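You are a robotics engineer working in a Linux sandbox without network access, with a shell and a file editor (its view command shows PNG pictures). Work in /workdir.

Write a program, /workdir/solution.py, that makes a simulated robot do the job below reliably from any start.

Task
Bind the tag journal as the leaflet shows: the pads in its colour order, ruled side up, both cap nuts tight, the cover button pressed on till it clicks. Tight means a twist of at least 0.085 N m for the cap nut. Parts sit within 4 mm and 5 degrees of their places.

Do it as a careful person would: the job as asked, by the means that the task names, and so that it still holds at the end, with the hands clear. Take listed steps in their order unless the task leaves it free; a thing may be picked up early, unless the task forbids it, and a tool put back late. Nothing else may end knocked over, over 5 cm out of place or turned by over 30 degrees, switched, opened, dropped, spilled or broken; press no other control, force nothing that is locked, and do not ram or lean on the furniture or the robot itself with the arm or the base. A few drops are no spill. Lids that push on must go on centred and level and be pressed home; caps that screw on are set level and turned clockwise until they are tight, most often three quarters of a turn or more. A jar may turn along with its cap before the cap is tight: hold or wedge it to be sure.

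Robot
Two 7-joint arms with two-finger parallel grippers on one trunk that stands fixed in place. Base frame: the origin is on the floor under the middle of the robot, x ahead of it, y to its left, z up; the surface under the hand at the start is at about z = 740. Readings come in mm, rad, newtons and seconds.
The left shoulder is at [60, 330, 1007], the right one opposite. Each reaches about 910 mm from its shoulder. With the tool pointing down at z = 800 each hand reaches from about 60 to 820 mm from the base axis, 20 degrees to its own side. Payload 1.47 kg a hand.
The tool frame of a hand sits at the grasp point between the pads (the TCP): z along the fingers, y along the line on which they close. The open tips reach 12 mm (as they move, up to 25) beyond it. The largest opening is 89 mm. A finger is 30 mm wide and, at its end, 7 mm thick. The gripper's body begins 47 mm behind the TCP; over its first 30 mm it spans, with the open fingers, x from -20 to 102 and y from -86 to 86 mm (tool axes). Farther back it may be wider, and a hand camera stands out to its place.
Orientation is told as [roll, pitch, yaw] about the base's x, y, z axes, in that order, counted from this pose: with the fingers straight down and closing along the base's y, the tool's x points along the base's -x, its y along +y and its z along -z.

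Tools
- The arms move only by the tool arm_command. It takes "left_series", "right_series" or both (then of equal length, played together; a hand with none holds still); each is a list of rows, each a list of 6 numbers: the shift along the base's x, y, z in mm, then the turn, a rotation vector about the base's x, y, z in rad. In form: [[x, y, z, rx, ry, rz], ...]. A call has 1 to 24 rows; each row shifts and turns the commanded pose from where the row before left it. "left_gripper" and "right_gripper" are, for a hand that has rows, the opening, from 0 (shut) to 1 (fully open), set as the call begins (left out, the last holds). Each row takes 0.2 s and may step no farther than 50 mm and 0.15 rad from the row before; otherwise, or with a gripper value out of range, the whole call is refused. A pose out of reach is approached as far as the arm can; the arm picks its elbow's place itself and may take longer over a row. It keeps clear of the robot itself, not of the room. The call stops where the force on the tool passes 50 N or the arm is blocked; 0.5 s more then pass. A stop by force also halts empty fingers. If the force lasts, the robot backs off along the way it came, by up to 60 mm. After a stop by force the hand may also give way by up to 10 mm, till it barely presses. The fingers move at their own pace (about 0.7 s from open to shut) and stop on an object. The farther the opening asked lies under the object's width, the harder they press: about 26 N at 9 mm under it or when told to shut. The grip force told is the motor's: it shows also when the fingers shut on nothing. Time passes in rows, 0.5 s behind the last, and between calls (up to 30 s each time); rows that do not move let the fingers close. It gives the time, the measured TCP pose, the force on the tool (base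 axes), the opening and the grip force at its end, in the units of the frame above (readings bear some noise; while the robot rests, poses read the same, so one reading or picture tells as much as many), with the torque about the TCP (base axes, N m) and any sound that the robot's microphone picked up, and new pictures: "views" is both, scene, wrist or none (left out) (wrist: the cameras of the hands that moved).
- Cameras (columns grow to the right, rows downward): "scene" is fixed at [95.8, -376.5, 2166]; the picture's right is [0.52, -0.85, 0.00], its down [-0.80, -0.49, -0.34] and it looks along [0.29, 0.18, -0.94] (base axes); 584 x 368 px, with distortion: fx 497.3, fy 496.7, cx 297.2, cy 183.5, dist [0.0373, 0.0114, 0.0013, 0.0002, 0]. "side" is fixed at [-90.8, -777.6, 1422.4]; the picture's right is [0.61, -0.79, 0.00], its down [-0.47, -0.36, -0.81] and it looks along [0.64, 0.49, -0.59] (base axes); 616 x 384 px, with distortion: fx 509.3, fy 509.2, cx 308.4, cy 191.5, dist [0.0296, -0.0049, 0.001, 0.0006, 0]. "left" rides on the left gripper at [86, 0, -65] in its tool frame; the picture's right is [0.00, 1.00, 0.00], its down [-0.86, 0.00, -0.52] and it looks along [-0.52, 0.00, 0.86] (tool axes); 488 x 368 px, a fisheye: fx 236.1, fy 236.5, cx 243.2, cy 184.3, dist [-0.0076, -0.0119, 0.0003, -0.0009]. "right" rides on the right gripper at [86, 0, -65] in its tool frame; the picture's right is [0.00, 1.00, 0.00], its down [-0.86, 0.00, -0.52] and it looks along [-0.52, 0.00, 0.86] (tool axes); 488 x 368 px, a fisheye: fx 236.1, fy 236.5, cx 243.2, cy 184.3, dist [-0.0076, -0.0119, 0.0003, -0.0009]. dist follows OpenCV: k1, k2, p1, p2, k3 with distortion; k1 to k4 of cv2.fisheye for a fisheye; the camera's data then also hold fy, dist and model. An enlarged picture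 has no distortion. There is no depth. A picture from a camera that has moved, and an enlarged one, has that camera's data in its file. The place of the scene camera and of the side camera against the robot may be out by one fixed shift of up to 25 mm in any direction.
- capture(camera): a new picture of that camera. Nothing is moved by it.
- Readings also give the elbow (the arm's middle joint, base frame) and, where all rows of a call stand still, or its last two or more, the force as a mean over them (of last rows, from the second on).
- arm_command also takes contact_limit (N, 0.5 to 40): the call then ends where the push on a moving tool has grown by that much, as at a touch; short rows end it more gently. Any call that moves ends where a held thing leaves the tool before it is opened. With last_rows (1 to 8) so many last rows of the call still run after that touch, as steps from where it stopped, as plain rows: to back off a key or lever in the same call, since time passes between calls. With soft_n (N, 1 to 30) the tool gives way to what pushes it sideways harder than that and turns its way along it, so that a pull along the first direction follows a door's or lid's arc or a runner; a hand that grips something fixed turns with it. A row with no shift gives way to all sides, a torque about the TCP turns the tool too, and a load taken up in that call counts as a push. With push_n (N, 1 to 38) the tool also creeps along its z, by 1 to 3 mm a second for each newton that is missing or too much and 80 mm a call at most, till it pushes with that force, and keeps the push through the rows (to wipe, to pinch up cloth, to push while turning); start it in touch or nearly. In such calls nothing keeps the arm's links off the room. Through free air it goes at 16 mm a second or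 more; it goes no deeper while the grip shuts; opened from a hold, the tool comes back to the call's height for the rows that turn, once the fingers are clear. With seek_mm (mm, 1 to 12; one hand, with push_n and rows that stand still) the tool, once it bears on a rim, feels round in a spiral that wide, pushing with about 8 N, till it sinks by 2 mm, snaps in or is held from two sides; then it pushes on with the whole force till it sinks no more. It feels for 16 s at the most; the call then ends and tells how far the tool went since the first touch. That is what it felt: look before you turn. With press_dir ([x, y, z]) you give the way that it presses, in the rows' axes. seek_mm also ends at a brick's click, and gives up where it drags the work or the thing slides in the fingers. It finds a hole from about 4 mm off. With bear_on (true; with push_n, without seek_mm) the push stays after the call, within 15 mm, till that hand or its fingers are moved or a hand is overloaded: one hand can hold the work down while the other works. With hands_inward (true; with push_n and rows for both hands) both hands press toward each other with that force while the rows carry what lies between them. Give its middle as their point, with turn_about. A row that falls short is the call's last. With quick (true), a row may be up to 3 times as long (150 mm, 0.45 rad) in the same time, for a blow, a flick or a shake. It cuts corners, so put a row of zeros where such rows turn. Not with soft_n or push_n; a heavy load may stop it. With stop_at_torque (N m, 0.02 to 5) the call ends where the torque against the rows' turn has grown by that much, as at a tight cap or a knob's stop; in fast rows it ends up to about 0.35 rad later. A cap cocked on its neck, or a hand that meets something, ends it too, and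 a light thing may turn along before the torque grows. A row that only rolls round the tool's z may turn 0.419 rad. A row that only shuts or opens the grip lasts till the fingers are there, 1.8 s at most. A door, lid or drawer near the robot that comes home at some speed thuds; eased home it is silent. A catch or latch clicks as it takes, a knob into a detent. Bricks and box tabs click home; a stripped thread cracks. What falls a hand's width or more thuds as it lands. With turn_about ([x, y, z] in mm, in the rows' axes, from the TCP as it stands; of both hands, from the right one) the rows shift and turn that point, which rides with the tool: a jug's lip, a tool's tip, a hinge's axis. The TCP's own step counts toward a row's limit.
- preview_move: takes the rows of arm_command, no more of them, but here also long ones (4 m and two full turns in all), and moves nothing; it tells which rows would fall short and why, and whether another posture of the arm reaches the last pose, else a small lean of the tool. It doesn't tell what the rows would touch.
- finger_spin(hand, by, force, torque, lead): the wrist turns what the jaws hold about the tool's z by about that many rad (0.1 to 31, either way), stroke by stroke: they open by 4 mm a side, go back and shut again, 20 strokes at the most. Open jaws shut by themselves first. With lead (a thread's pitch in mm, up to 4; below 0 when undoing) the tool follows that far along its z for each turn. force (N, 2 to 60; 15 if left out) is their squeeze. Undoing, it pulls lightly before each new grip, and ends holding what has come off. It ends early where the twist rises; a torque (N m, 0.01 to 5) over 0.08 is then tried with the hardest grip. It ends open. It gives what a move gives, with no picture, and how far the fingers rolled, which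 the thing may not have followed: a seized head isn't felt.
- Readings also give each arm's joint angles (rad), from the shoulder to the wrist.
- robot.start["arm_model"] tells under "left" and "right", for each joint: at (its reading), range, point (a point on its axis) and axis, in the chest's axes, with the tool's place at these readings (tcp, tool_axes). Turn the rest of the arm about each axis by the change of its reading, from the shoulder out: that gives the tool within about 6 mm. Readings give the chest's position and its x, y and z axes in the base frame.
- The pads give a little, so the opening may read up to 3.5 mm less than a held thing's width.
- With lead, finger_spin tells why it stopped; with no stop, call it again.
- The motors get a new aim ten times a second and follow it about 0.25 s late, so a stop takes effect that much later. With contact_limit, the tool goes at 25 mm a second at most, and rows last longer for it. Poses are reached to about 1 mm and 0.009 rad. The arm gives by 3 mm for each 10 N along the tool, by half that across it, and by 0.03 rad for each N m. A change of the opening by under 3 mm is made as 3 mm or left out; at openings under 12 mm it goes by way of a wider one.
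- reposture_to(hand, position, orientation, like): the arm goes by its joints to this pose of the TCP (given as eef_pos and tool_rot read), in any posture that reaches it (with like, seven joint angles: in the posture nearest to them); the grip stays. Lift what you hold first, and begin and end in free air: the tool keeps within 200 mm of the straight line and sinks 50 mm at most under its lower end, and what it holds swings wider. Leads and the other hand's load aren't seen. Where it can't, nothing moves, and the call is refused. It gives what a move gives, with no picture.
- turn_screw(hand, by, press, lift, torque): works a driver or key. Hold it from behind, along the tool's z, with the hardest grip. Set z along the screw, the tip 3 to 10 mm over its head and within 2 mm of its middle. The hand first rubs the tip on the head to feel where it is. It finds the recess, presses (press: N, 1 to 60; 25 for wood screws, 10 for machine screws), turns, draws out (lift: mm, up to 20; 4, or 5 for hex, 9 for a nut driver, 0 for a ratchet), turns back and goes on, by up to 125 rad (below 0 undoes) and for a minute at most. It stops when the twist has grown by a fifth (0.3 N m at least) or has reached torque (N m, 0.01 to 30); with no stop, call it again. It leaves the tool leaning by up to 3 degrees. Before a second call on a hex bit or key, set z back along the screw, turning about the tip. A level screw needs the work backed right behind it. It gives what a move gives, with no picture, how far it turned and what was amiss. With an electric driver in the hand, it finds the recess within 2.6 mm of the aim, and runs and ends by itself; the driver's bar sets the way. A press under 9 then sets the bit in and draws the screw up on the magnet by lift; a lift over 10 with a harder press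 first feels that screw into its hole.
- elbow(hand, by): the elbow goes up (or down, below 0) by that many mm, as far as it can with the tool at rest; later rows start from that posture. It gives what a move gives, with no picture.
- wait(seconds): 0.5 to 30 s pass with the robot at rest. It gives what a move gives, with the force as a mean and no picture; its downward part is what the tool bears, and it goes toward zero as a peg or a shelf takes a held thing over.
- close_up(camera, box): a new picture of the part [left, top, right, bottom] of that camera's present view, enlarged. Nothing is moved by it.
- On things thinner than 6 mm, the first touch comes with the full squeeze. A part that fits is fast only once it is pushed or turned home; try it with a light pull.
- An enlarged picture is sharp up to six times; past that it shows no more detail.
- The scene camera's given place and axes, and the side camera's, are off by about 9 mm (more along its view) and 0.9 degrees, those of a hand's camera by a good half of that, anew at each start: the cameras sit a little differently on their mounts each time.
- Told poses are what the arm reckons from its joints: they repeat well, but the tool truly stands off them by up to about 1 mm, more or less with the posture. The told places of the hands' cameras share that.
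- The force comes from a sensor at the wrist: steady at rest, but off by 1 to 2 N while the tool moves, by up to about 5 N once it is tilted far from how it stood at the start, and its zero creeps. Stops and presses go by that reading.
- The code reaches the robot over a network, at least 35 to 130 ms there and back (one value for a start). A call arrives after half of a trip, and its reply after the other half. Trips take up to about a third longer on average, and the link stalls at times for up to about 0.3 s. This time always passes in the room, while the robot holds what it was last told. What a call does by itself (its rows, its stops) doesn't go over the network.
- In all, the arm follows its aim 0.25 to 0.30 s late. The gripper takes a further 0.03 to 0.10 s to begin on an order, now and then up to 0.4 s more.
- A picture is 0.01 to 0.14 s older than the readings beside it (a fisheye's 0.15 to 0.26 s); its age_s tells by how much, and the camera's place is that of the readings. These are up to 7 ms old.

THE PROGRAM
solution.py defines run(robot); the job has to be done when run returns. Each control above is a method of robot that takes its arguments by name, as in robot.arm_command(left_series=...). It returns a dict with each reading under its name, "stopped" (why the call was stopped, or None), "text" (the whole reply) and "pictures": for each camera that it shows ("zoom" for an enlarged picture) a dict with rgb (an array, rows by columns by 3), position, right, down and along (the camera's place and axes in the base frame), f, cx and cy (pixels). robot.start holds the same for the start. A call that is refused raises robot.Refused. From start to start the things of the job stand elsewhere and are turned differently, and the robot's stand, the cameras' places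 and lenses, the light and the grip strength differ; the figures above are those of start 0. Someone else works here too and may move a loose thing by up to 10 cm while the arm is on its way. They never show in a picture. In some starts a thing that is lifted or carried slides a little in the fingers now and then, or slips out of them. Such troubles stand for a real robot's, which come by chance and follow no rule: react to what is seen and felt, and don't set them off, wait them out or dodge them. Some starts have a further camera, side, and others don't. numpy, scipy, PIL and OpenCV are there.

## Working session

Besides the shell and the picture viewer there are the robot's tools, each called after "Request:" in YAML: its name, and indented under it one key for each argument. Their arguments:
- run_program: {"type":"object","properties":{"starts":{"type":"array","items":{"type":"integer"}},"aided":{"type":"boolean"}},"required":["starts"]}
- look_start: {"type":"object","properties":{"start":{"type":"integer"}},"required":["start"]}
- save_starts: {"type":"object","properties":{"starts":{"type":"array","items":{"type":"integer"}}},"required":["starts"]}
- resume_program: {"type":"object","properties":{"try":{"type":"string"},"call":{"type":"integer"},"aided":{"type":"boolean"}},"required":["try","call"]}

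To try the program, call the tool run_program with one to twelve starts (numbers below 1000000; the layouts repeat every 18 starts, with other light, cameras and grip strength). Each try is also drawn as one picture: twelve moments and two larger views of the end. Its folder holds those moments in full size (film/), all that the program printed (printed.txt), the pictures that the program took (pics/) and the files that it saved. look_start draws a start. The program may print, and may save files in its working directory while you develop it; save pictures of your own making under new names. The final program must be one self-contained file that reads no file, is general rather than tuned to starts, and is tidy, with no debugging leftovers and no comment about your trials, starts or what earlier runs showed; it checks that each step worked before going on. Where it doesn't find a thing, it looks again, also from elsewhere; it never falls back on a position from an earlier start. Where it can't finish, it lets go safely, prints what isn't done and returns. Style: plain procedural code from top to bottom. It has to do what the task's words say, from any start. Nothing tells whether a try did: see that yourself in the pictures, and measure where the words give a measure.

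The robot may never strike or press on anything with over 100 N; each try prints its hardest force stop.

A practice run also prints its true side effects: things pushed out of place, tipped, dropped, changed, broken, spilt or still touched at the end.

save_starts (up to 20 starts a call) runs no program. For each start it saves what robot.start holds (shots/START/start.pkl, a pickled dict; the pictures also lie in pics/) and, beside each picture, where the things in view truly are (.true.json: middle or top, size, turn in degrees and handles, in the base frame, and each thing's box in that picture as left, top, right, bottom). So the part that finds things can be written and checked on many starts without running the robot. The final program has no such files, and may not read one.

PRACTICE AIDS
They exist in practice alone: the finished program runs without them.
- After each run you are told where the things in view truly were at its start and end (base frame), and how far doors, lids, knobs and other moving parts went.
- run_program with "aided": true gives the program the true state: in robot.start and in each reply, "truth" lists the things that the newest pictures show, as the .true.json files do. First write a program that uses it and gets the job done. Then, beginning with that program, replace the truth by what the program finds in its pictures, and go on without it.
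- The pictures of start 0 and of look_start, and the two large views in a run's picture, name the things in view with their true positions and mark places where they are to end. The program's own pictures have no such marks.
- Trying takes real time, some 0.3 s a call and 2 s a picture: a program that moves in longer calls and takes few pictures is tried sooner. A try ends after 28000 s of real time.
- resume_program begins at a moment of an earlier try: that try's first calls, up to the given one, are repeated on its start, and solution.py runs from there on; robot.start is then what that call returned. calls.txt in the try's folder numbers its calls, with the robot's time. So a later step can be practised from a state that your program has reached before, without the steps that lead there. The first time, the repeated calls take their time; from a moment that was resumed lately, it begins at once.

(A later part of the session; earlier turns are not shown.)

```bash
cd /workdir && sed -n 1,420p dev/sol.py
```

```text
"""Binds the tag journal: the pads in the leaflet's order, cover, strip, cap nuts, cover button.

A pose is [x, y, z, heading, tilt, roll] in the base frame. A hand's own frame has x towards its
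camera and z up its wrist; a part's has its origin on the top outline and x towards its holes.
"""
import itertools
import re

import cv2
import numpy as np
from scipy.optimize import least_squares
from scipy.signal import fftconvolve
from scipy.spatial.transform import Rotation

TABLE = 740.0
CRADLE_TOP = 751.0
BOARD_TOP = 756.0
POST_TOP = 815.0
TRAVEL = 875.0
OPEN = 88.8
TWIST = 0.12
SHOULDERS = {"left": np.array([60, 330, 1007.0]), "right": np.array([60, -330, 1007.0])}
PARKED = {"left": np.array([380, 540, 1020, 0, 0, 0.0]), "right": np.array([380, -540, 1020, 0, 0, 0.0])}
HAND_BOXES = [((-20, 20), (-75, 75), (47, 65)), ((-32, 32), (-50, 50), (65, 160)), ((60, 104), (-12, 12), (55, 90)),
              ((-48, -28), (-25, 25), (85, 125)), ((-55, 55), (-55, 55), (160, 300))]
HAND = np.array([p for box in HAND_BOXES for p in itertools.product(*(np.linspace(*side, 5) for side in box))])
BETWEEN_JAWS = np.array([1, 0, 1, 0, 1, 0])   # the parts of a held thing's pose that the jaws leave free
NUDGES = ((0, 0), (0, 0), (0, 1.2), (0, -1.2), (1.2, 0), (-1.2, 0))
UNSEEN = np.array([5000, 0, TABLE, 0, 0, 0])

# Length, width and height of the top outline of each kind of part.
SIZES = {"pad": (147, 56, 6), "cover": (150, 58, 4), "strip": (24, 58, 5), "button": (22, 22, 8.5),
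         "leaning button": (22, 22, 8.5), "nut": (14, 14, 13), "lying nut": (14, 14, 7), "upturned nut": (14, 14, 14)}
# Where the fingertips go: ahead of the part's middle and above its underside.
HOLDS = {"pad": (3.5, 0.3), "cover": (4, 0.3), "strip": (-4, 0.7), "button": (0, 2),
         "leaning button": (0, 0), "nut": (0, 4), "lying nut": (10, 1), "upturned nut": (10, 4)}
HOLES = {"pad": 61.5, "cover": 62.0, "strip": 0.0}
RIMS = {"nut": 6.25, "button": 10.85, "post": 2.62, "stud": 1.8}
RED, BRASS, BLACK = np.array([0.32, -0.45, -0.38]), np.array([0.36, 0.11, -0.65]), np.array([-0.2, -0.25, -0.27])

NOW = {}      # the robot's latest readings
AIM = {}      # the pose last commanded, by hand
LENS = {}     # each hand's camera, in the hand's frame
WHITE = {}    # each camera's colour cast
HELD = {}     # the kind of part that a hand holds, and its pose in the hand's frame
SURVEY = []   # the latest pictures of the whole table
LEADS = {}    # where to look for a part, by name
CAPPED = []   # the posts that have their nut
FAILED = []   # poses at which taking or setting down a part did not work
SCENE = {"leaflet": UNSEEN, "journal": UNSEEN}


class Setback(Exception):
    """A step did not work out."""


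# Geometry

def wrap(angle):
    return (angle + np.pi) % (2 * np.pi) - np.pi


def axes(pose):
    return Rotation.from_euler("ZYX", [pose[3], -pose[4], pose[5]]).as_matrix()


def place(pose, points):
    return pose[:3] + np.asarray(points, float) @ axes(pose).T


def local(pose, points):
    return (np.asarray(points, float) - pose[:3]) @ axes(pose)


def pose_of(position, matrix, near=0.0):
    heading, tilt, roll = Rotation.from_matrix(matrix).as_euler("ZYX")
    return np.r_[position, near + wrap(heading - near), -tilt, roll]


def compose(outer, inner):
    return pose_of(place(outer, inner[:3]), axes(outer) @ axes(inner), outer[3] + inner[3])


def inverse(pose):
    return pose_of(-pose[:3] @ axes(pose), axes(pose).T)


def raised(pose, by):
    return pose + [0, 0, by, 0, 0, 0]


def grid(centre, half, step):
    ticks = np.arange(-half, half + 1e-6, step)
    return np.stack(np.broadcast_arrays(centre[0] + ticks[:, None], centre[1] + ticks[None, :], centre[2]), -1)


def bearing(hand, point):
    return np.arctan2(point[1] - SHOULDERS[hand][1], point[0] - SHOULDERS[hand][0])


def tip(width):
    """How far the fingertips reach beyond the TCP at this opening."""
    return np.sqrt(55 ** 2 - (35.5 - (OPEN - width) / 2) ** 2) - 29.7


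def strain(hand, pose):
    """Nought for an easy pose, more where the wrist is nearly straight, infinite out of reach."""
    fingers = -axes(pose)[:, 2]
    wrist = pose[:3] - 247 * fingers - SHOULDERS[hand]
    aside = wrist - (wrist @ fingers) * fingers
    wrist -= 76 * aside / np.linalg.norm(aside)
    span, azimuth = np.linalg.norm(wrist), np.arctan2(wrist[1], wrist[0])
    if not 150 < span < 646 or abs(pose[3] - azimuth) > 2.65:
        return np.inf
    slope = np.arcsin(wrist[2] / span) - np.arccos((span ** 2 + 351 ** 2 - 300 ** 2) / (702 * span)) - 0.22
    _, sideways, upward = fingers @ axes([0, 0, 0, azimuth, slope, 0])
    return 5 * max(0, 0.35 - np.hypot(sideways, min(upward, 0))) + max(0, span - 630) / 4


def leaflet_gap(points):
    x, y, z = local(SCENE["leaflet"], points).T
    return np.max([0.5 * z - 0.866 * x, np.abs(y) - 210, z - 265], 0)


def beside_journal(points):
    x, y, _ = local(SCENE["journal"], points).T
    return np.maximum(np.abs(x + 62) - 75, np.abs(y) - 30)


def journal_gap(points):
    x, y, z = local(SCENE["journal"], points).T
    return np.minimum(np.maximum(beside_journal(points), z),
                      np.max([np.abs(x) - 7, np.abs(y) - 25, points[:, 2] - POST_TOP - 6], 0))


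def resting(kind, point):
    """The point at about the height that such a part has there: on the journal, its cradle or the table."""
    beside = beside_journal(point[:3])
    if beside < 4:
        return np.r_[point[:2], SCENE["journal"][2] + 8]
    return np.r_[point[:2], TABLE + 16 if kind in HOLES else (CRADLE_TOP if beside < 17 else TABLE) + 8]


def finger_points(width):
    across = [side * (width / 2 + thick) for side in (-1, 1) for thick in (0, 7, 14)]
    return np.array(list(itertools.product((-15, -5, 5, 15), across, (-tip(width), 0, 20, 40))))


def risk(hand, pose, width):
    """What speaks against a pose: strain on the arm, nearness to leaflet and journal, earlier failures."""
    points = place(pose, np.vstack([HAND, finger_points(width)]))
    cradle_gap = np.maximum(beside_journal(points) - 17, 3 * (points[:, 2] - CRADLE_TOP))
    gap = min(leaflet_gap(points).min() - 8, journal_gap(points).min() + 2, cradle_gap.min() + 6)
    failures = sum(np.linalg.norm(pose[:3] - old[:3]) < 8 and np.cos(2 * (pose[3] - old[3])) > 0.7 for old in FAILED)
    return strain(hand, pose) + max(0, 15 - gap) / 8 + 3 * failures if gap > 0 else np.inf


# Moving

def told(hand):
    position = np.array(NOW[hand + "_eef_pos"], float)
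    matrix = Rotation.from_euler("xyz", NOW[hand + "_tool_rot"]).as_matrix() * [-1, -1, 1]
    return pose_of(position, matrix, AIM[hand][3] if hand in AIM else 0)


def note(hand, reply):
    """Keep the readings of a call that leaves the hand where it sees fit."""
    NOW.update(reply)
    AIM[hand] = told(hand)
    return reply


def steps(start, end, length):
    change = end - start
    count = max(np.linalg.norm(change[:3]) / length, np.abs(change[3:]).sum() / 0.14)
    return np.linspace(start, end, int(np.ceil(count - 1e-6)) + 1)


def go(robot, hand, *goals, width=None, still=1, touch=None):
    """Move through the poses; with touch, only till the push has grown by that many newtons."""
    rows = []
    for goal in goals:
        poses = steps(AIM[hand], goal, 5 if touch else 40)
        rows += [np.r_[b[:3] - a[:3], Rotation.from_matrix(axes(b) @ axes(a).T).as_rotvec()].tolist()
                 for a, b in zip(poses, poses[1:])]
        AIM[hand] = goal
    rows += [[0.0] * 6] * still
    options = {"contact_limit": touch} if touch else {}
    if width is not None:
        options[hand + "_gripper"] = min(1.0, float(width) / OPEN)
    for first in range(0, len(rows), 24):
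        NOW.update(robot.arm_command(**{hand + "_series": rows[first:first + 24]}, **options))
        log("  go", hand, told(hand), np.array(NOW[hand + "_joint angles"]), NOW[hand + "_width"], NOW[hand + "_wrist_force"], NOW["stopped"] and NOW["stopped"][:110], [l for l in NOW["text"].split("\n") if "heard" in l or "reach" in l])  # dev
        if NOW["stopped"] or "out of reach" in NOW["text"]:
            note(hand, NOW)
            if touch and "as much as was asked" in NOW["text"]:
                return
            raise Setback((NOW["stopped"] or "a pose is out of reach").split(";")[0])
    AIM[hand] = (AIM[hand] + told(hand)) / 2


def lifted(hand, pose):
    """The pose raised clear of the things on the table; a held part stays low, so that it cannot fall far."""
    if hand not in HELD:
        return raised(pose, max(0, TRAVEL - pose[2]))
    kind, held = HELD[hand]
    length, width, height = SIZES[kind]
    underside = place(held, rectangle(length, width, 6)[:, :3] - [0, 0, height])
    points = place(pose, np.vstack([HAND, finger_points(width), underside]))
    floor = np.clip(POST_TOP + 45 - 2 * beside_journal(points), TABLE + 38, POST_TOP + 15)
    return raised(pose, max(0, (floor - points[:, 2]).max()))


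def drawn_back(pose):
    """The pose, if need be taken back towards the robot till the hand can pass the leaflet."""
    beyond = local(SCENE["leaflet"], pose[:3])[0] + 60
    return pose - max(0, beyond) * np.r_[axes(SCENE["leaflet"])[:, 0], 0, 0, 0]


def park(robot, hand):
    """Take the hand out of the way and give the arm its usual posture back."""
    if np.linalg.norm(AIM[hand][:3] - PARKED[hand][:3]) > 5:
        high = raised(AIM[hand], max(0, TRAVEL + 60 - AIM[hand][2]))
        go(robot, hand, lifted(hand, AIM[hand]), drawn_back(high))
        reply = robot.reposture_to(hand=hand, position=PARKED[hand][:3].tolist(), orientation=[0, 0, np.pi],
                                   like=[-0.5, -0.3, 0, 2.3, 0, 1.2, -0.5])
        AIM[hand] = PARKED[hand]
        note(hand, reply)
        log("  park", hand, told(hand), np.array(NOW[hand + "_joint angles"]), NOW["stopped"])  # dev


def travel(robot, hand, goal, width=None, still=4):
    """Go to a pose over the tops of things, with the other hand out of the way."""
    park(robot, "left" if hand == "right" else "right")
    start = AIM[hand]
    near = np.linalg.norm(goal[:2] - start[:2]) < 30 and abs(goal[3] - start[3]) < 0.2
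    corners = [start, goal] if near else [start, drawn_back(start), drawn_back(goal), goal]
    way = [lifted(hand, pose) for a, b in zip(corners, corners[1:]) for pose in steps(a, b, 30)]
    go(robot, hand, *way, goal, width=width, still=still)


def viewpoint(hand, eye, heading, tilt):
    pose = np.r_[0, 0, 0, heading, tilt, 0]
    pose[:3] = eye - place(pose, LENS[hand]["position"])
    return pose


def go_above(robot, hand, point, height, heading):
    """Bring the camera over a point, or as nearly as the arm and the leaflet allow."""
    options = []
    for tilt, back, turn in itertools.product((0.25, 0.45, 0.65, 0.85), (0, 40, 80), (0, -0.7, 0.7, -1.4, 1.4)):
        azimuth = bearing(hand, point)
        eye = point + [-back * np.cos(azimuth), -back * np.sin(azimuth), height]
        pose = viewpoint(hand, eye, heading + turn, tilt)
        options.append((risk(hand, pose, OPEN) + strain(hand, lifted(hand, pose)) + tilt + back / 30 + abs(turn) / 2, pose))
    cost, pose = min(options, key=lambda option: option[0])
    if cost < np.inf:
        travel(robot, hand, pose, OPEN)
    return cost < np.inf


# Pictures

def project(pic, points):
    x, y, z = np.moveaxis((points - pic["position"]) @ pic["axes"], -1, 0)
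    if pic.get("model") == "fisheye":
        radius = np.hypot(x, y) + 1e-9
        angle = np.arctan2(radius, z)
        scale = angle * np.polyval([*pic["dist"][::-1], 1], angle ** 2) / radius
    else:
        scale = 1 / np.maximum(z, 1e-3)
    return np.stack([pic["cx"] + pic["f"] * x * scale, pic["cy"] + pic.get("fy", pic["f"]) * y * scale], -1)


def sample(pic, points):
    uv = project(pic, points).astype(np.float32)
    return cv2.remap(pic["rgb"], uv[..., 0], uv[..., 1], cv2.INTER_LINEAR, borderMode=cv2.BORDER_REPLICATE)


def in_view(pic, points):
    """Which points the picture shows, leaving out where a whole one has the gripper in it."""
    u, v = np.moveaxis(project(pic, points), -1, 0)
    rows, columns = pic["rgb"].shape[:2]
    seen = (u > 2) & (v > 2) & (u < columns - 3) & (v < rows - 3)
    if pic.get("model") == "fisheye":
        u, v = u - pic["cx"], v - pic["cy"]
        seen &= (np.hypot(u, v) < 0.95 * pic["f"]) & ((v < 36) | (np.abs(u) < 75) & (v < 110))
    return seen


def remounted(pic, error):
    return dict(pic, position=pic["position"] + pic["axes"] @ error[:3],
                axes=pic["axes"] @ Rotation.from_rotvec(error[3:]).as_matrix())


def prepared(raw):
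    left, _, right = np.linalg.svd(np.stack([raw["right"], raw["down"], raw["along"]], 1))
    return dict(raw, axes=left @ right, cx=raw["cx"] - 0.5, cy=raw["cy"] - 0.5, rgb=raw["rgb"].astype(np.float32))


def picture(robot, hand, point=None, half=0):
    """A picture of the hand's camera, or a close-up of what lies within half of a point."""
    if point is None:
        raw = robot.capture(camera=hand)["pictures"][hand]
    else:
        lens, point = LENS[hand], local(told(hand), point)
        rows, columns = lens["rgb"].shape[:2]
        size = int(np.clip(lens["f"] * half / np.linalg.norm(point - lens["position"]), 25, rows / 2))
        u, v = np.clip(project(lens, point), size, [columns - size, rows - size]).astype(int).tolist()
        raw = robot.close_up(camera=hand, box=[u - size, v - size, u + size, v + size])["pictures"]["zoom"]
    pic = remounted(prepared(raw), LENS[hand]["error"])
    if hand not in WHITE:
        points = grid([*pic["position"][:2], TABLE], 300, 4)
        grey = np.median(sample(pic, points)[in_view(pic, points)], 0)
        WHITE[hand] = grey / grey.mean()
    return dict(pic, rgb=pic["rgb"] / WHITE[hand], hand=hand)


def tones(pic, points):
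    """Colours of the picture at a grid of points: nought on the bare table, brightness counting little."""
    level = np.log(sample(pic, points) + 2)
    light = level.mean(-1, keepdims=True)
    grey = np.exp(-((level - light) ** 2).sum(-1) / 0.01) * in_view(pic, points) + 1e-9
    level -= np.median(light[grey >= np.percentile(grey, 90) / 2])
    return level - 0.75 * level.mean(-1, keepdims=True)


def rings(pic, points, radius):
    """How well a circle of this radius round each point of a grid lies on edges."""
    image = cv2.GaussianBlur(np.sqrt(sample(pic, points) + 4), (0, 0), 1.0)
    gx, gy = np.gradient(image, axis=(0, 1))
    strength = (gx ** 2 + gy ** 2).sum(-1)
    field = ((gx + 1j * gy) ** 2).sum(-1) / (strength + 8 * np.median(strength) + 1e-9)
    radius /= np.linalg.norm(points[0, 1] - points[0, 0])
    ticks = np.arange(-int(radius + 4), int(radius + 4) + 1)
    offset = ticks[:, None] + 1j * ticks[None, :]
    kernel = np.exp(-0.8 * (np.abs(offset) - radius) ** 2)
    return fftconvolve(field, kernel / kernel.sum() * np.exp(-2j * np.angle(offset)), "same").real


def candidates(pic, kind, colour, centre, half):
    """Scores and rough poses of what looks like such a part, on the level plane through centre."""
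    length, width, _ = SIZES[kind]
    step = min(length, width) / 14
    points = grid(centre, half, step)
    tone = tones(pic, points)
    headings = np.radians(np.arange(-90, 90, 3)) if kind in HOLES else [0]
    if kind == "button":
        plain = cv2.blur(np.linalg.norm(tone - tone.mean(-1, keepdims=True).clip(0), axis=-1), (9, 9)) < 0.2
        scores = [rings(pic, points, width / 2) * plain * in_view(pic, points)]
    else:
        leeway = {"nut": 0.35, "strip": 0.12}.get(kind, 0.17)
        alike = np.exp(-(np.linalg.norm(tone - colour, axis=-1) / leeway) ** 4) * in_view(pic, points)
        offsets = grid([0, 0, 0], step * (int(np.hypot(length, width) / 2 / step) + 5), step)
        scores = []
        for heading in headings:
            x, y, _ = np.moveaxis(np.abs(local(np.r_[0, 0, 0, heading, 0, 0], offsets)), -1, 0)
            if kind == "nut":
                out, margin, weight = (np.hypot(x, y) - width / 2) / step, 4, 2
            else:
                out, margin, weight = np.maximum(x - length / 2, y - width / 2) / step, 2, 1
            inside, band = np.clip(0.5 - out, 0, 1), np.clip(1.5 - np.abs(out - margin), 0, 1)
            scores.append(fftconvolve(alike, inside / inside.sum() - weight * band / band.sum(), "same"))
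    best, which = np.max(scores, 0), np.argmax(scores, 0)
    peaks = (best == cv2.dilate(best, np.ones((15, 15)))) & (best > 0.3)
    return [(score, np.r_[point, headings[k], 0, 0])
            for score, point, k in zip(best[peaks], points[peaks], which[peaks])]


def circle(x, y, radius, count):
    angle = np.linspace(0, 2 * np.pi, count, endpoint=False)
    normal = np.stack([np.cos(angle), np.sin(angle), 0 * angle], 1)
    return np.c_[[x, y, 0] + radius * normal, normal]


def rectangle(length, width, gap):
    xs = np.arange(gap - length / 2, length / 2 - gap / 2, gap)
    ys = np.arange(gap - width / 2, width / 2 - gap / 2, gap)
    return np.array([[x, side * width / 2, 0, 0, side, 0] for side in (-1, 1) for x in xs]
                    + [[side * length / 2, y, 0, side, 0, 0] for side in (-1, 1) for y in ys], float)


def outline(kind):
    """Points on the edges of a part seen from above, each with the direction that leads off the part."""
    if kind in RIMS:
        return circle(0, 0, RIMS[kind], 60)
    holes = [circle(HOLES[kind], y, 3.25, 24) * [1, 1, 1, -1, -1, -1] for y in (-18, 18)]
    return np.vstack([rectangle(*SIZES[kind][:2], 2), *holes])


def trace(pic, line, pose, depth, slack):
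    """Sight lines to the strongest edge near each point of an outline, and how exact each is.

    For a plate, which has walls of some depth, edges count most where its own colour ends.
    """
    eye = local(pose, pic["position"]) - line[:, :3]
    pixel = np.linalg.norm(eye, axis=1).mean() / pic["f"]
    wall = np.maximum((eye * line[:, 3:]).sum(1), 0) / eye[:, 2] * depth
    offsets, step = np.linspace(-slack - 3 * pixel, slack + 3 * pixel, 61, retstep=True)
    points = place(pose, line[:, None, :3] + line[:, None, 3:] * offsets[:, None])
    profile = cv2.GaussianBlur(np.sqrt(sample(pic, points) + 4), (0, 0), sigmaX=0.8 * pixel / step, sigmaY=0.8)
    inner, outer = (profile[:, np.clip(np.arange(61) + round(side * 3 * pixel / step), 0, 60)] for side in (-1, 1))
    strength = np.linalg.norm(np.gradient(profile, axis=1), axis=2)
    if depth:
        tint = np.log(inner / np.median(profile[:, 0], 0))
        strength *= 0.1 + np.exp(-((tint - 0.75 * tint.mean(-1, keepdims=True)) ** 2).sum(-1) / 0.012)
    strongest = np.arange(len(line)), strength.argmax(1)
    seen = in_view(pic, points[strongest]) & (strongest[1] % 60 > 0)
    if depth:
        seen &= np.linalg.norm(outer - inner, axis=2)[strongest] > 0.3
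    doubt = np.where(seen, np.hypot(0.5 * pixel + 0.05, 0.4 * wall), np.inf)
    return (points[strongest] - pic["position"]) @ pic["axes"], doubt


def fit(pics, line, pose, spread, slack, depth=0, mount_spread=(0,) * 6):
    """Lay an outline on the edges in the pictures. Gives its pose, the share that agrees and the camera's error."""
    spread = np.r_[spread, 0.1, mount_spread]
    free = spread > 0
    first = np.r_[pose, np.zeros(7)]
    state = first.copy()
```

```bash
cd /workdir && sed -n 420,760p dev/sol.py
```

```text
    state = first.copy()

    def misfit(change, soft):
        state[free] = first[free] + change * spread[free]
        gaps = []
        for pic, (sight, doubt) in zip(pics, traces):
            pic = remounted(pic, state[7:])
            eye, sight = local(state, pic["position"]), sight @ pic["axes"].T @ axes(state)
            hit = eye - sight * eye[2] / sight[:, 2:]
            gaps.append((((hit - line[:, :3]) * line[:, 3:]).sum(1) - state[6]) / doubt)
        gaps = np.concatenate(gaps)
        return np.r_[np.sign(gaps) * soft * np.sqrt(np.log1p((gaps / soft) ** 2)), 2 * change]

    change = np.zeros(free.sum())
    for reach, soft in ((slack, 4), (slack / 2, 2), (slack / 5, 1), (slack / 8, 1)):
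        traces = [trace(remounted(pic, state[7:]), line, state, depth, reach) for pic in pics]
        change = least_squares(misfit, change, args=[soft]).x
    traced = np.isfinite(np.concatenate([doubt for _, doubt in traces]))
    agree = traced & (np.abs(misfit(change, 100)[:len(traced)]) < 1.5)
    keep("fit", pics[0], line=line, more=pics[1:2], pose=pose, end=state[:6].copy(), agree=agree, spread=spread, slack=slack, depth=depth)  # dev
    return state[:6], agree.mean(), state[7:]


def clutter(pics, centre, half, step):
    """A grid of points on the table, and which of them are not seen to be bare."""
    points = grid([*centre[:2], TABLE], half, step)
    bare = [(np.linalg.norm(tones(pic, points), axis=-1) < 0.2) & in_view(pic, points) for pic in pics]
    return points, ~np.any(bare, 0)


# The table, the leaflet and the journal

def survey(robot):
    """Take pictures of the whole table from above."""
    pics = []
    for hand, y, order in (("left", 150, 1), ("right", -550, 1), ("right", -200, -1)):
        for x, tilt in ((430, 0.25), (600, 0.35), (720, 0.55))[::order]:
            travel(robot, hand, viewpoint(hand, [x, y, 1100], 0, tilt), OPEN)
            pics.append(picture(robot, hand))
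            keep("survey", pics[-1])  # dev
    SURVEY[:] = pics


def find_leaflet():
    """Pose of the middle of the leaflet's lower edge, where the table turns white."""
    best, pose = 0.12, None
    for pic, heading in itertools.product(SURVEY, np.radians(np.arange(-30, 31, 1.5))):
        if pic["position"][0] < 660:
            continue
        points = place(np.r_[850, -150, TABLE, heading, 0, 0], grid([0, 0, 0], 500, 2.5)[140:-140])
        light = np.log(sample(pic, points).mean(-1) + 2)
        rise = np.clip(np.roll(light, -1, 0) - np.roll(light, 2, 0), -0.25, 0.25) * in_view(pic, points)
        score = cv2.filter2D(rise[2:-1], -1, np.r_[-np.ones(12), np.ones(169), -np.ones(12)][None]) / 169
        if score.max() > best:
            best = score.max()
            pose = np.r_[points[2:-1][np.unravel_index(score.argmax(), score.shape)], heading, 0, 0]
    log("leaflet", pose, best)  # dev
    if pose is None:
        raise Setback("the leaflet is not found")
    return pose


def read_leaflet(robot):
    """The pads that the leaflet's panels 2 to 8 put on, as (name, kind, colour)."""
    leaflet = SCENE["leaflet"]
    eye = place(leaflet, [min(-90, 730 - leaflet[0]), 0, 440])
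    travel(robot, "right", viewpoint("right", eye, leaflet[3], 0.75))
    pic, face = picture(robot, "right"), leaflet + [0, 0, 0, 0, np.radians(60), 0]
    keep("read", pic, face=face)  # dev
    swatch = np.array([[0.7 * (a + b), 0.7 * (b - a), 0] for a in range(-14, 15, 2) for b in (-3, -1, 1, 3)])
    middles = np.array([[[232 - 88 * (k // 5), 165 - 81 * (k % 5), 0]] for k in range(1, 8)])
    best = -np.inf
    for shift in grid([0, 0, 0], 24, 2).reshape(-1, 3):
        level = np.log(sample(pic, place(face, middles + shift + swatch)) + 2)
        tint = level - level.mean(-1, keepdims=True)
        usual = np.median(tint, 1, keepdims=True)
        score = (np.linalg.norm(usual, axis=-1) - np.linalg.norm(tint - usual, axis=-1)).mean()
        if score > best:
            paper = np.log(sample(pic, place(face, middles + shift + 0.4 * swatch + [16, 20, 0])) + 2)
            best, ink = score, np.median(level, 1) - np.median(paper, 1)
    colours = ink - 0.75 * ink.mean(1, keepdims=True) + 0.15
    log("read", best, colours.ravel())  # dev
    if min(np.linalg.norm(a - b) for a, b in itertools.combinations(colours, 2)) < 0.15:
        raise Setback("the leaflet's colours cannot be told apart")
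    return [(f"pad {k + 1}", "pad", colour) for k, colour in enumerate(colours)]


def spot(pic, kind, colour, centre, half):
    """Candidates on the table and on the journal, without the leaflet's drawings and the nuts that are on."""
    found = []
    for level in {resting(kind, place(SCENE["journal"], [0, y, 0]))[2] for y in (0, 40, 100)}:
        for score, pose in candidates(pic, kind, colour, [*centre[:2], level], half):
            sight = np.linspace(pose[:3], pic["position"], 60)
            if (resting(kind, pose)[2] == level and leaflet_gap(sight).min() > 5 and beside_posts(sight)
                    and (kind in HOLES or journal_gap(sight)[sight[:, 2] < SCENE["journal"][2]].min(initial=9) > 3)):
                found.append((score, pose))
    return found


def beside_posts(sight):
    return all(np.linalg.norm(sight - post, axis=1).min() > 11 for post in CAPPED)


def ranked(found, kind):
    """Candidates, the likeliest first and one to a place."""
    poses = []
    for _, pose in sorted(found, key=lambda option: -option[0]):
        if all(np.linalg.norm(pose[:2] - other[:2]) > 0.5 * SIZES[kind][1] + 15 for other in poses):
            poses.append(pose)
    return poses


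def sightings(kind, colour):
    """Where the survey shows something like this part."""
    return ranked([found for pic in SURVEY for found in spot(pic, kind, colour, pic["position"], 260)], kind)[:5]


def facing(pic, kind, pose):
    """The pose of a plate with x towards the end that has the holes."""
    marks = []
    for end in (HOLES[kind], -HOLES[kind]):
        right, between, left = (np.log(sample(pic, place(pose, grid([end, y, 0], 3, 1))) + 2) for y in (-18, 0, 18))
        marks.append(min(np.abs(side - np.median(between, (0, 1))).mean() for side in (left, right)))
    log("facing", np.array(marks))  # dev
    return pose if marks[0] >= marks[1] else compose(pose, np.r_[0, 0, 0, np.pi, 0, 0])


def calibrate(robot, hand, pads):
    """Find how the hand's camera sits on its mount, from several views of one pad on its rest."""
    handy = SHOULDERS[hand][:2] * 0.6 + [480, 0]
    seen = [(colour, pose) for _, kind, colour in pads for pose in sightings(kind, colour)[:1]]
    for colour, pose in sorted(seen, key=lambda pad: np.linalg.norm(pad[1][:2] - handy))[:3]:
        pics, pose = [], np.r_[pose[:2], TABLE + 20, pose[3:]]
        for x, y, z, turn, tilt in ((0, 0, 190, 0, 0.25), (0, -60, 200, 1.57, 0.55), (0, 0, 190, 1.57, 0.2),
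                                    (0, 0, 280, 0, 0.3), (70, 0, 200, 0, 0), (0, 0, 190, -1.57, 0.2),
                                    (0, 60, 200, -1.57, 0.55)):
            view = viewpoint(hand, place(pose, [x, y, z]), pose[3] + turn, tilt)
            if risk(hand, view, OPEN) < 1:
                travel(robot, hand, view)
                pics.append(picture(robot, hand, pose[:3], 100))
        found = candidates(pics[0], "pad", colour, pose[:3], 130) if len(pics) > 4 else []
        if found:
            pose = max(found, key=lambda option: option[0])[1]
            rough, _, _ = fit(pics[:1], outline("pad")[:-48], pose, [10, 10, 10, 0.1, 0.02, 0.02], 10, 6)
            pose[3] = facing(pics[0], "pad", rough)[3]
            pose, agree, error = fit(pics, outline("pad"), pose, [10, 10, 0.3, 0.05, 0.01, 0.01], 18, 6,
                                     [5, 5, 5, 0.01, 0.01, 0.01])
            log("calibrate", hand, len(pics), pose, agree, error * [1, 1, 1, 1000, 1000, 1000])  # dev
            if agree > 0.8:
                LENS[hand] = dict(remounted(LENS[hand], error), error=error)
                SURVEY[:] = [remounted(pic, error) if pic["hand"] == hand else pic for pic in SURVEY]
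                return
    raise Setback(f"the {hand} camera could not be checked against a pad")


def find_pin(robot, kind, point, half):
    """Where a post or the cover's stud stands, seen from straight above."""
    for height in (66, 50, 80, 66):
        travel(robot, "right", viewpoint("right", np.r_[point[:2], TRAVEL + height], 0, 0))
        pic, points = picture(robot, "right", point, half + 6), grid(point, half + 4, 0.2)
        score = rings(pic, points, RIMS[kind])[20:-20, 20:-20]
        rough = points[20:-20, 20:-20][np.unravel_index(score.argmax(), score.shape)]
        pose, agree, _ = fit([pic], outline(kind), np.r_[rough, 0, 0, 0], [1, 1, 0, 0, 0, 0], 1.2)
        log("pin", kind, pose[:3], score.max(), agree)  # dev
        if score.max() > 0.5 and agree > 0.7:
            if np.linalg.norm(pose[:2] - point[:2]) < 3:
                return pose[:3]
            point = pose[:3]
    raise Setback(f"the {kind} is not seen")


def find_posts(robot, half=5):
    """Measure the journal's pose: between its two posts, on top of what is bound so far."""
    journal = SCENE["journal"]
    right, left = [find_pin(robot, "post", np.r_[place(journal, [0, y, 0])[:2], POST_TOP - 2], half) for y in (-18, 18)]
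    if abs(np.linalg.norm(left - right) - 36) > 1:
        raise Setback("the posts are not seen clearly")
    journal[:2] = (right + left)[:2] / 2
    journal[3] = np.arctan2(right[0] - left[0], left[1] - right[1])
    log("journal", journal, np.linalg.norm(left - right))  # dev


def warmth(pose):
    """How warm in colour the survey shows the surroundings of a board."""
    pic = min(SURVEY, key=lambda pic: np.linalg.norm(pic["position"][:2] - pose[:2]))
    offsets = grid([0, 0, 0], 100, 4)
    beside = (np.abs(np.abs(offsets[..., 1]) - 38) < 4) & (np.abs(offsets[..., 0]) < 75)
    return np.median(tones(pic, place(pose, offsets))[beside] @ [1, 0, -1])


def find_journal(robot):
    """The back board is the red board that has the cradle's wood and brass all round it."""
    SCENE["journal"] = UNSEEN
    boards = sightings("cover", RED)
    if not boards:
        raise Setback("the back board is not found")
    board = max(boards, key=warmth)
    SCENE["journal"] = np.r_[place(board, [HOLES["cover"], 0, 0])[:2], BOARD_TOP, board[3], 0, 0]
    find_posts(robot, 12)


def get_ready(robot):
    """Look round, read the leaflet, check the cameras and find the journal. Gives the pads in order."""
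    survey(robot)
    SCENE["leaflet"] = find_leaflet()
    pads = read_leaflet(robot)
    for hand in ("left", "right"):
        if not LENS[hand]["error"].any():
            calibrate(robot, hand, pads)
    SCENE["leaflet"] = find_leaflet()
    find_journal(robot)
    return pads


# Finding a part

def nut_stance(pic, rough):
    """Whether a nut stands, lies (its knurls show, x towards the cap) or is upturned, and its rough pose."""
    points = grid(rough, 20, 0.2)
    level = cv2.GaussianBlur(np.log(sample(pic, points) + 2), (0, 0), 1)
    brass = cv2.morphologyEx((level[..., 1] - level[..., 2] > 0.5).astype(np.uint8), cv2.MORPH_OPEN, np.ones((5, 5)))
    blobs = [cv2.convexHull(blob) for blob in cv2.findContours(brass, cv2.RETR_EXTERNAL, cv2.CHAIN_APPROX_SIMPLE)[0]]
    if not blobs:
        return None, None
    blob = max(blobs, key=cv2.contourArea)
    (column, row), radius = cv2.minEnclosingCircle(blob)
    log("blob", cv2.contourArea(blob) / 25, radius / 5)  # dev
    if not (radius / 5 < 11.5 and cv2.contourArea(blob) / 25 > 90):
        return None, None
    pose = np.r_[points[round(row), round(column)], 0, 0, 0]
    brass &= cv2.fillConvexPoly(np.zeros_like(brass), blob, 1)
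    light, distance = level[..., 1], np.linalg.norm(points - pose[:3], axis=-1)
    gx, gy = np.gradient(light, 0.2)
    stripes = ((gx + 1j * gy) ** 2)[distance < 4.5].mean()
    hollow = light[(distance > 3.5) & (distance < 5.5)].mean() - light[distance < 2].mean()
    log("stance", abs(stripes), hollow)  # dev
    if hollow > 0.6:
        return "upturned nut", pose
    if abs(stripes) < 0.04:
        return "nut", pose
    pose[3] = np.angle(-stripes) / 2
    x, y, _ = np.moveaxis(local(pose, points), -1, 0)
    x -= (x[brass > 0].min() + x[brass > 0].max()) / 2
    ahead, behind = (brass[(np.abs(x - end) < 0.6) & (np.abs(y) > 4)].sum() for end in (5.2, -5.2))
    log("ends", ahead, behind)  # dev
    pose[3] += np.pi * (ahead > behind)
    return "lying nut", pose


def measure(pics, kind, rough):
    """The kind and the pose of the part in close-ups from above, or None if they do not show one."""
    if kind == "nut":
        kind, rough = nut_stance(pics[0], rough)
        keep("stance", pics[0], kind=kind, rough=rough)  # dev
        if kind != "nut":
            return kind and (kind, raised(rough, SIZES[kind][2] - 8))
    if kind in HOLES:
        line, spread, slack, depth = outline(kind)[:-48], [5, 5, 10, 0.1, 0.1, 0.1], SIZES[kind][0] / 30 + 3, SIZES[kind][2]
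    else:
        line, spread, slack, depth = outline(kind), [5, 5, 10, 0, 0, 0], 2, 0
    fits = []
    leaning = [(10, 0.4, 0), (10, -0.4, 0), (15, 0.7, 0), (0, 0, 0.4), (0, 0, -0.4)] * (kind in HOLES)
    for rise, tilt, roll in [(0, 0, 0), (8, 0, 0), (-8, 0, 0), (16, 0, 0), *leaning]:
        pose, agree, _ = fit(pics[:1], line, rough + [0, 0, rise, 0, tilt, roll], spread, slack, depth)
        if len(pics) > 1:
            pose, both, _ = fit(pics, line, pose, spread, slack, depth)
            agree = (agree + both) / 2
        fits.append((pose, agree))
        if agree > 0.85:
            break
    pose, agree = max(fits, key=lambda result: result[1])
    log("measure", kind, pose, np.array([f[1] for f in fits]))  # dev
    if kind in HOLES:
        return (kind, facing(pics[0], kind, pose)) if agree > 0.6 else None
    pose[2] = max(pose[2], TABLE + SIZES[kind][2])
    if kind == "button" and 0.55 < agree < 0.85 and clutter(SURVEY, pose, 20, 2)[1].mean() > 0.1:
        return "leaning button", np.r_[pose[:2], rough[2] + 4, 0, 0, 0]
    return (kind, pose) if agree > (0.55 if kind == "button" else 0.4) else None


def inspect(robot, part, guess):
    """Look closely where a part is thought to be. Gives its kind, its pose and a picture, or None."""
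    _, kind, colour = part
    large = kind in ("pad", "cover")
    for _ in range(3):
        point = resting(kind, guess)
        left, right = (np.linalg.norm(point[:2] - shoulder[:2]) for shoulder in SHOULDERS.values())
        hand = "right" if right < max(left, 700) else "left"
        heading = bearing(hand, point)
        if large:
            heading += wrap(2 * (guess[3] - heading)) / 2
        if not go_above(robot, hand, point, 195 if large else 165, heading):
            return None
        pic = picture(robot, hand)
        keep("wide", pic, part=part, point=point)  # dev
        found = ranked([(score - np.linalg.norm(pose[:2] - point[:2]) / 400, pose)
                        for score, pose in spot(pic, kind, colour, point, 200 if large else 140)], kind)
        log("inspect", part[0], point, [f[:4] for f in found[:2]])  # dev
        if not found:
            return None
        guess = found[0]
        if np.linalg.norm(guess[:3] - point) < 12:
            pics = [picture(robot, hand, guess[:3], 88 if large else 42)]
            aside = place(np.r_[point, heading, 0, 0], [-15, 50, 0])
            if kind in ("strip", "nut") and go_above(robot, hand, aside, 165, heading):
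                pics.append(picture(robot, hand, guess[:3], 42))
            result = measure(pics, kind, guess)
            return result and (*result, pic)
    return None


def locate(robot, part):
    """Follow the leads to a part, then what the survey shows, then a new survey."""
    name, kind, colour = part
    leads = LEADS[name]
    for source in ("leads", "survey", "new survey"):
        if source == "new survey":
            survey(robot)
        if source != "leads":
            leads += sightings(kind, colour)
        while leads:
            result = inspect(robot, part, leads.pop(0))
            if result:
                leads[:] = [result[1]]
                return result
    raise Setback("it is not found")


# Handling a part

def grasps(kind, pose, pic):
    """Ways to take a part, as (cost, hand, hand's pose, part's pose, whether it can go straight on)."""
    length, width, height = SIZES[kind]
    usual, above = HOLDS[kind]
    if kind in HOLES and pose[2] > TABLE + 23:
        above = 1.8
    points, busy = clutter([pic], pose, 50, 1)
    sided = kind in HOLES or kind == "lying nut"
    turns = np.radians(np.arange(-180, 180, 180 if kind in HOLES else 90 if sided else 15))
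    shifts = [(tilt, usual) for tilt in (0, 0.3, 0.45, 0.6, 0.75, 0.9, 1.05)] + [(0, side * (10 + length // 10)) for side in (-1, 1)]
    for hand, turn, (tilt, ahead) in itertools.product(SHOULDERS, turns, shifts):
```

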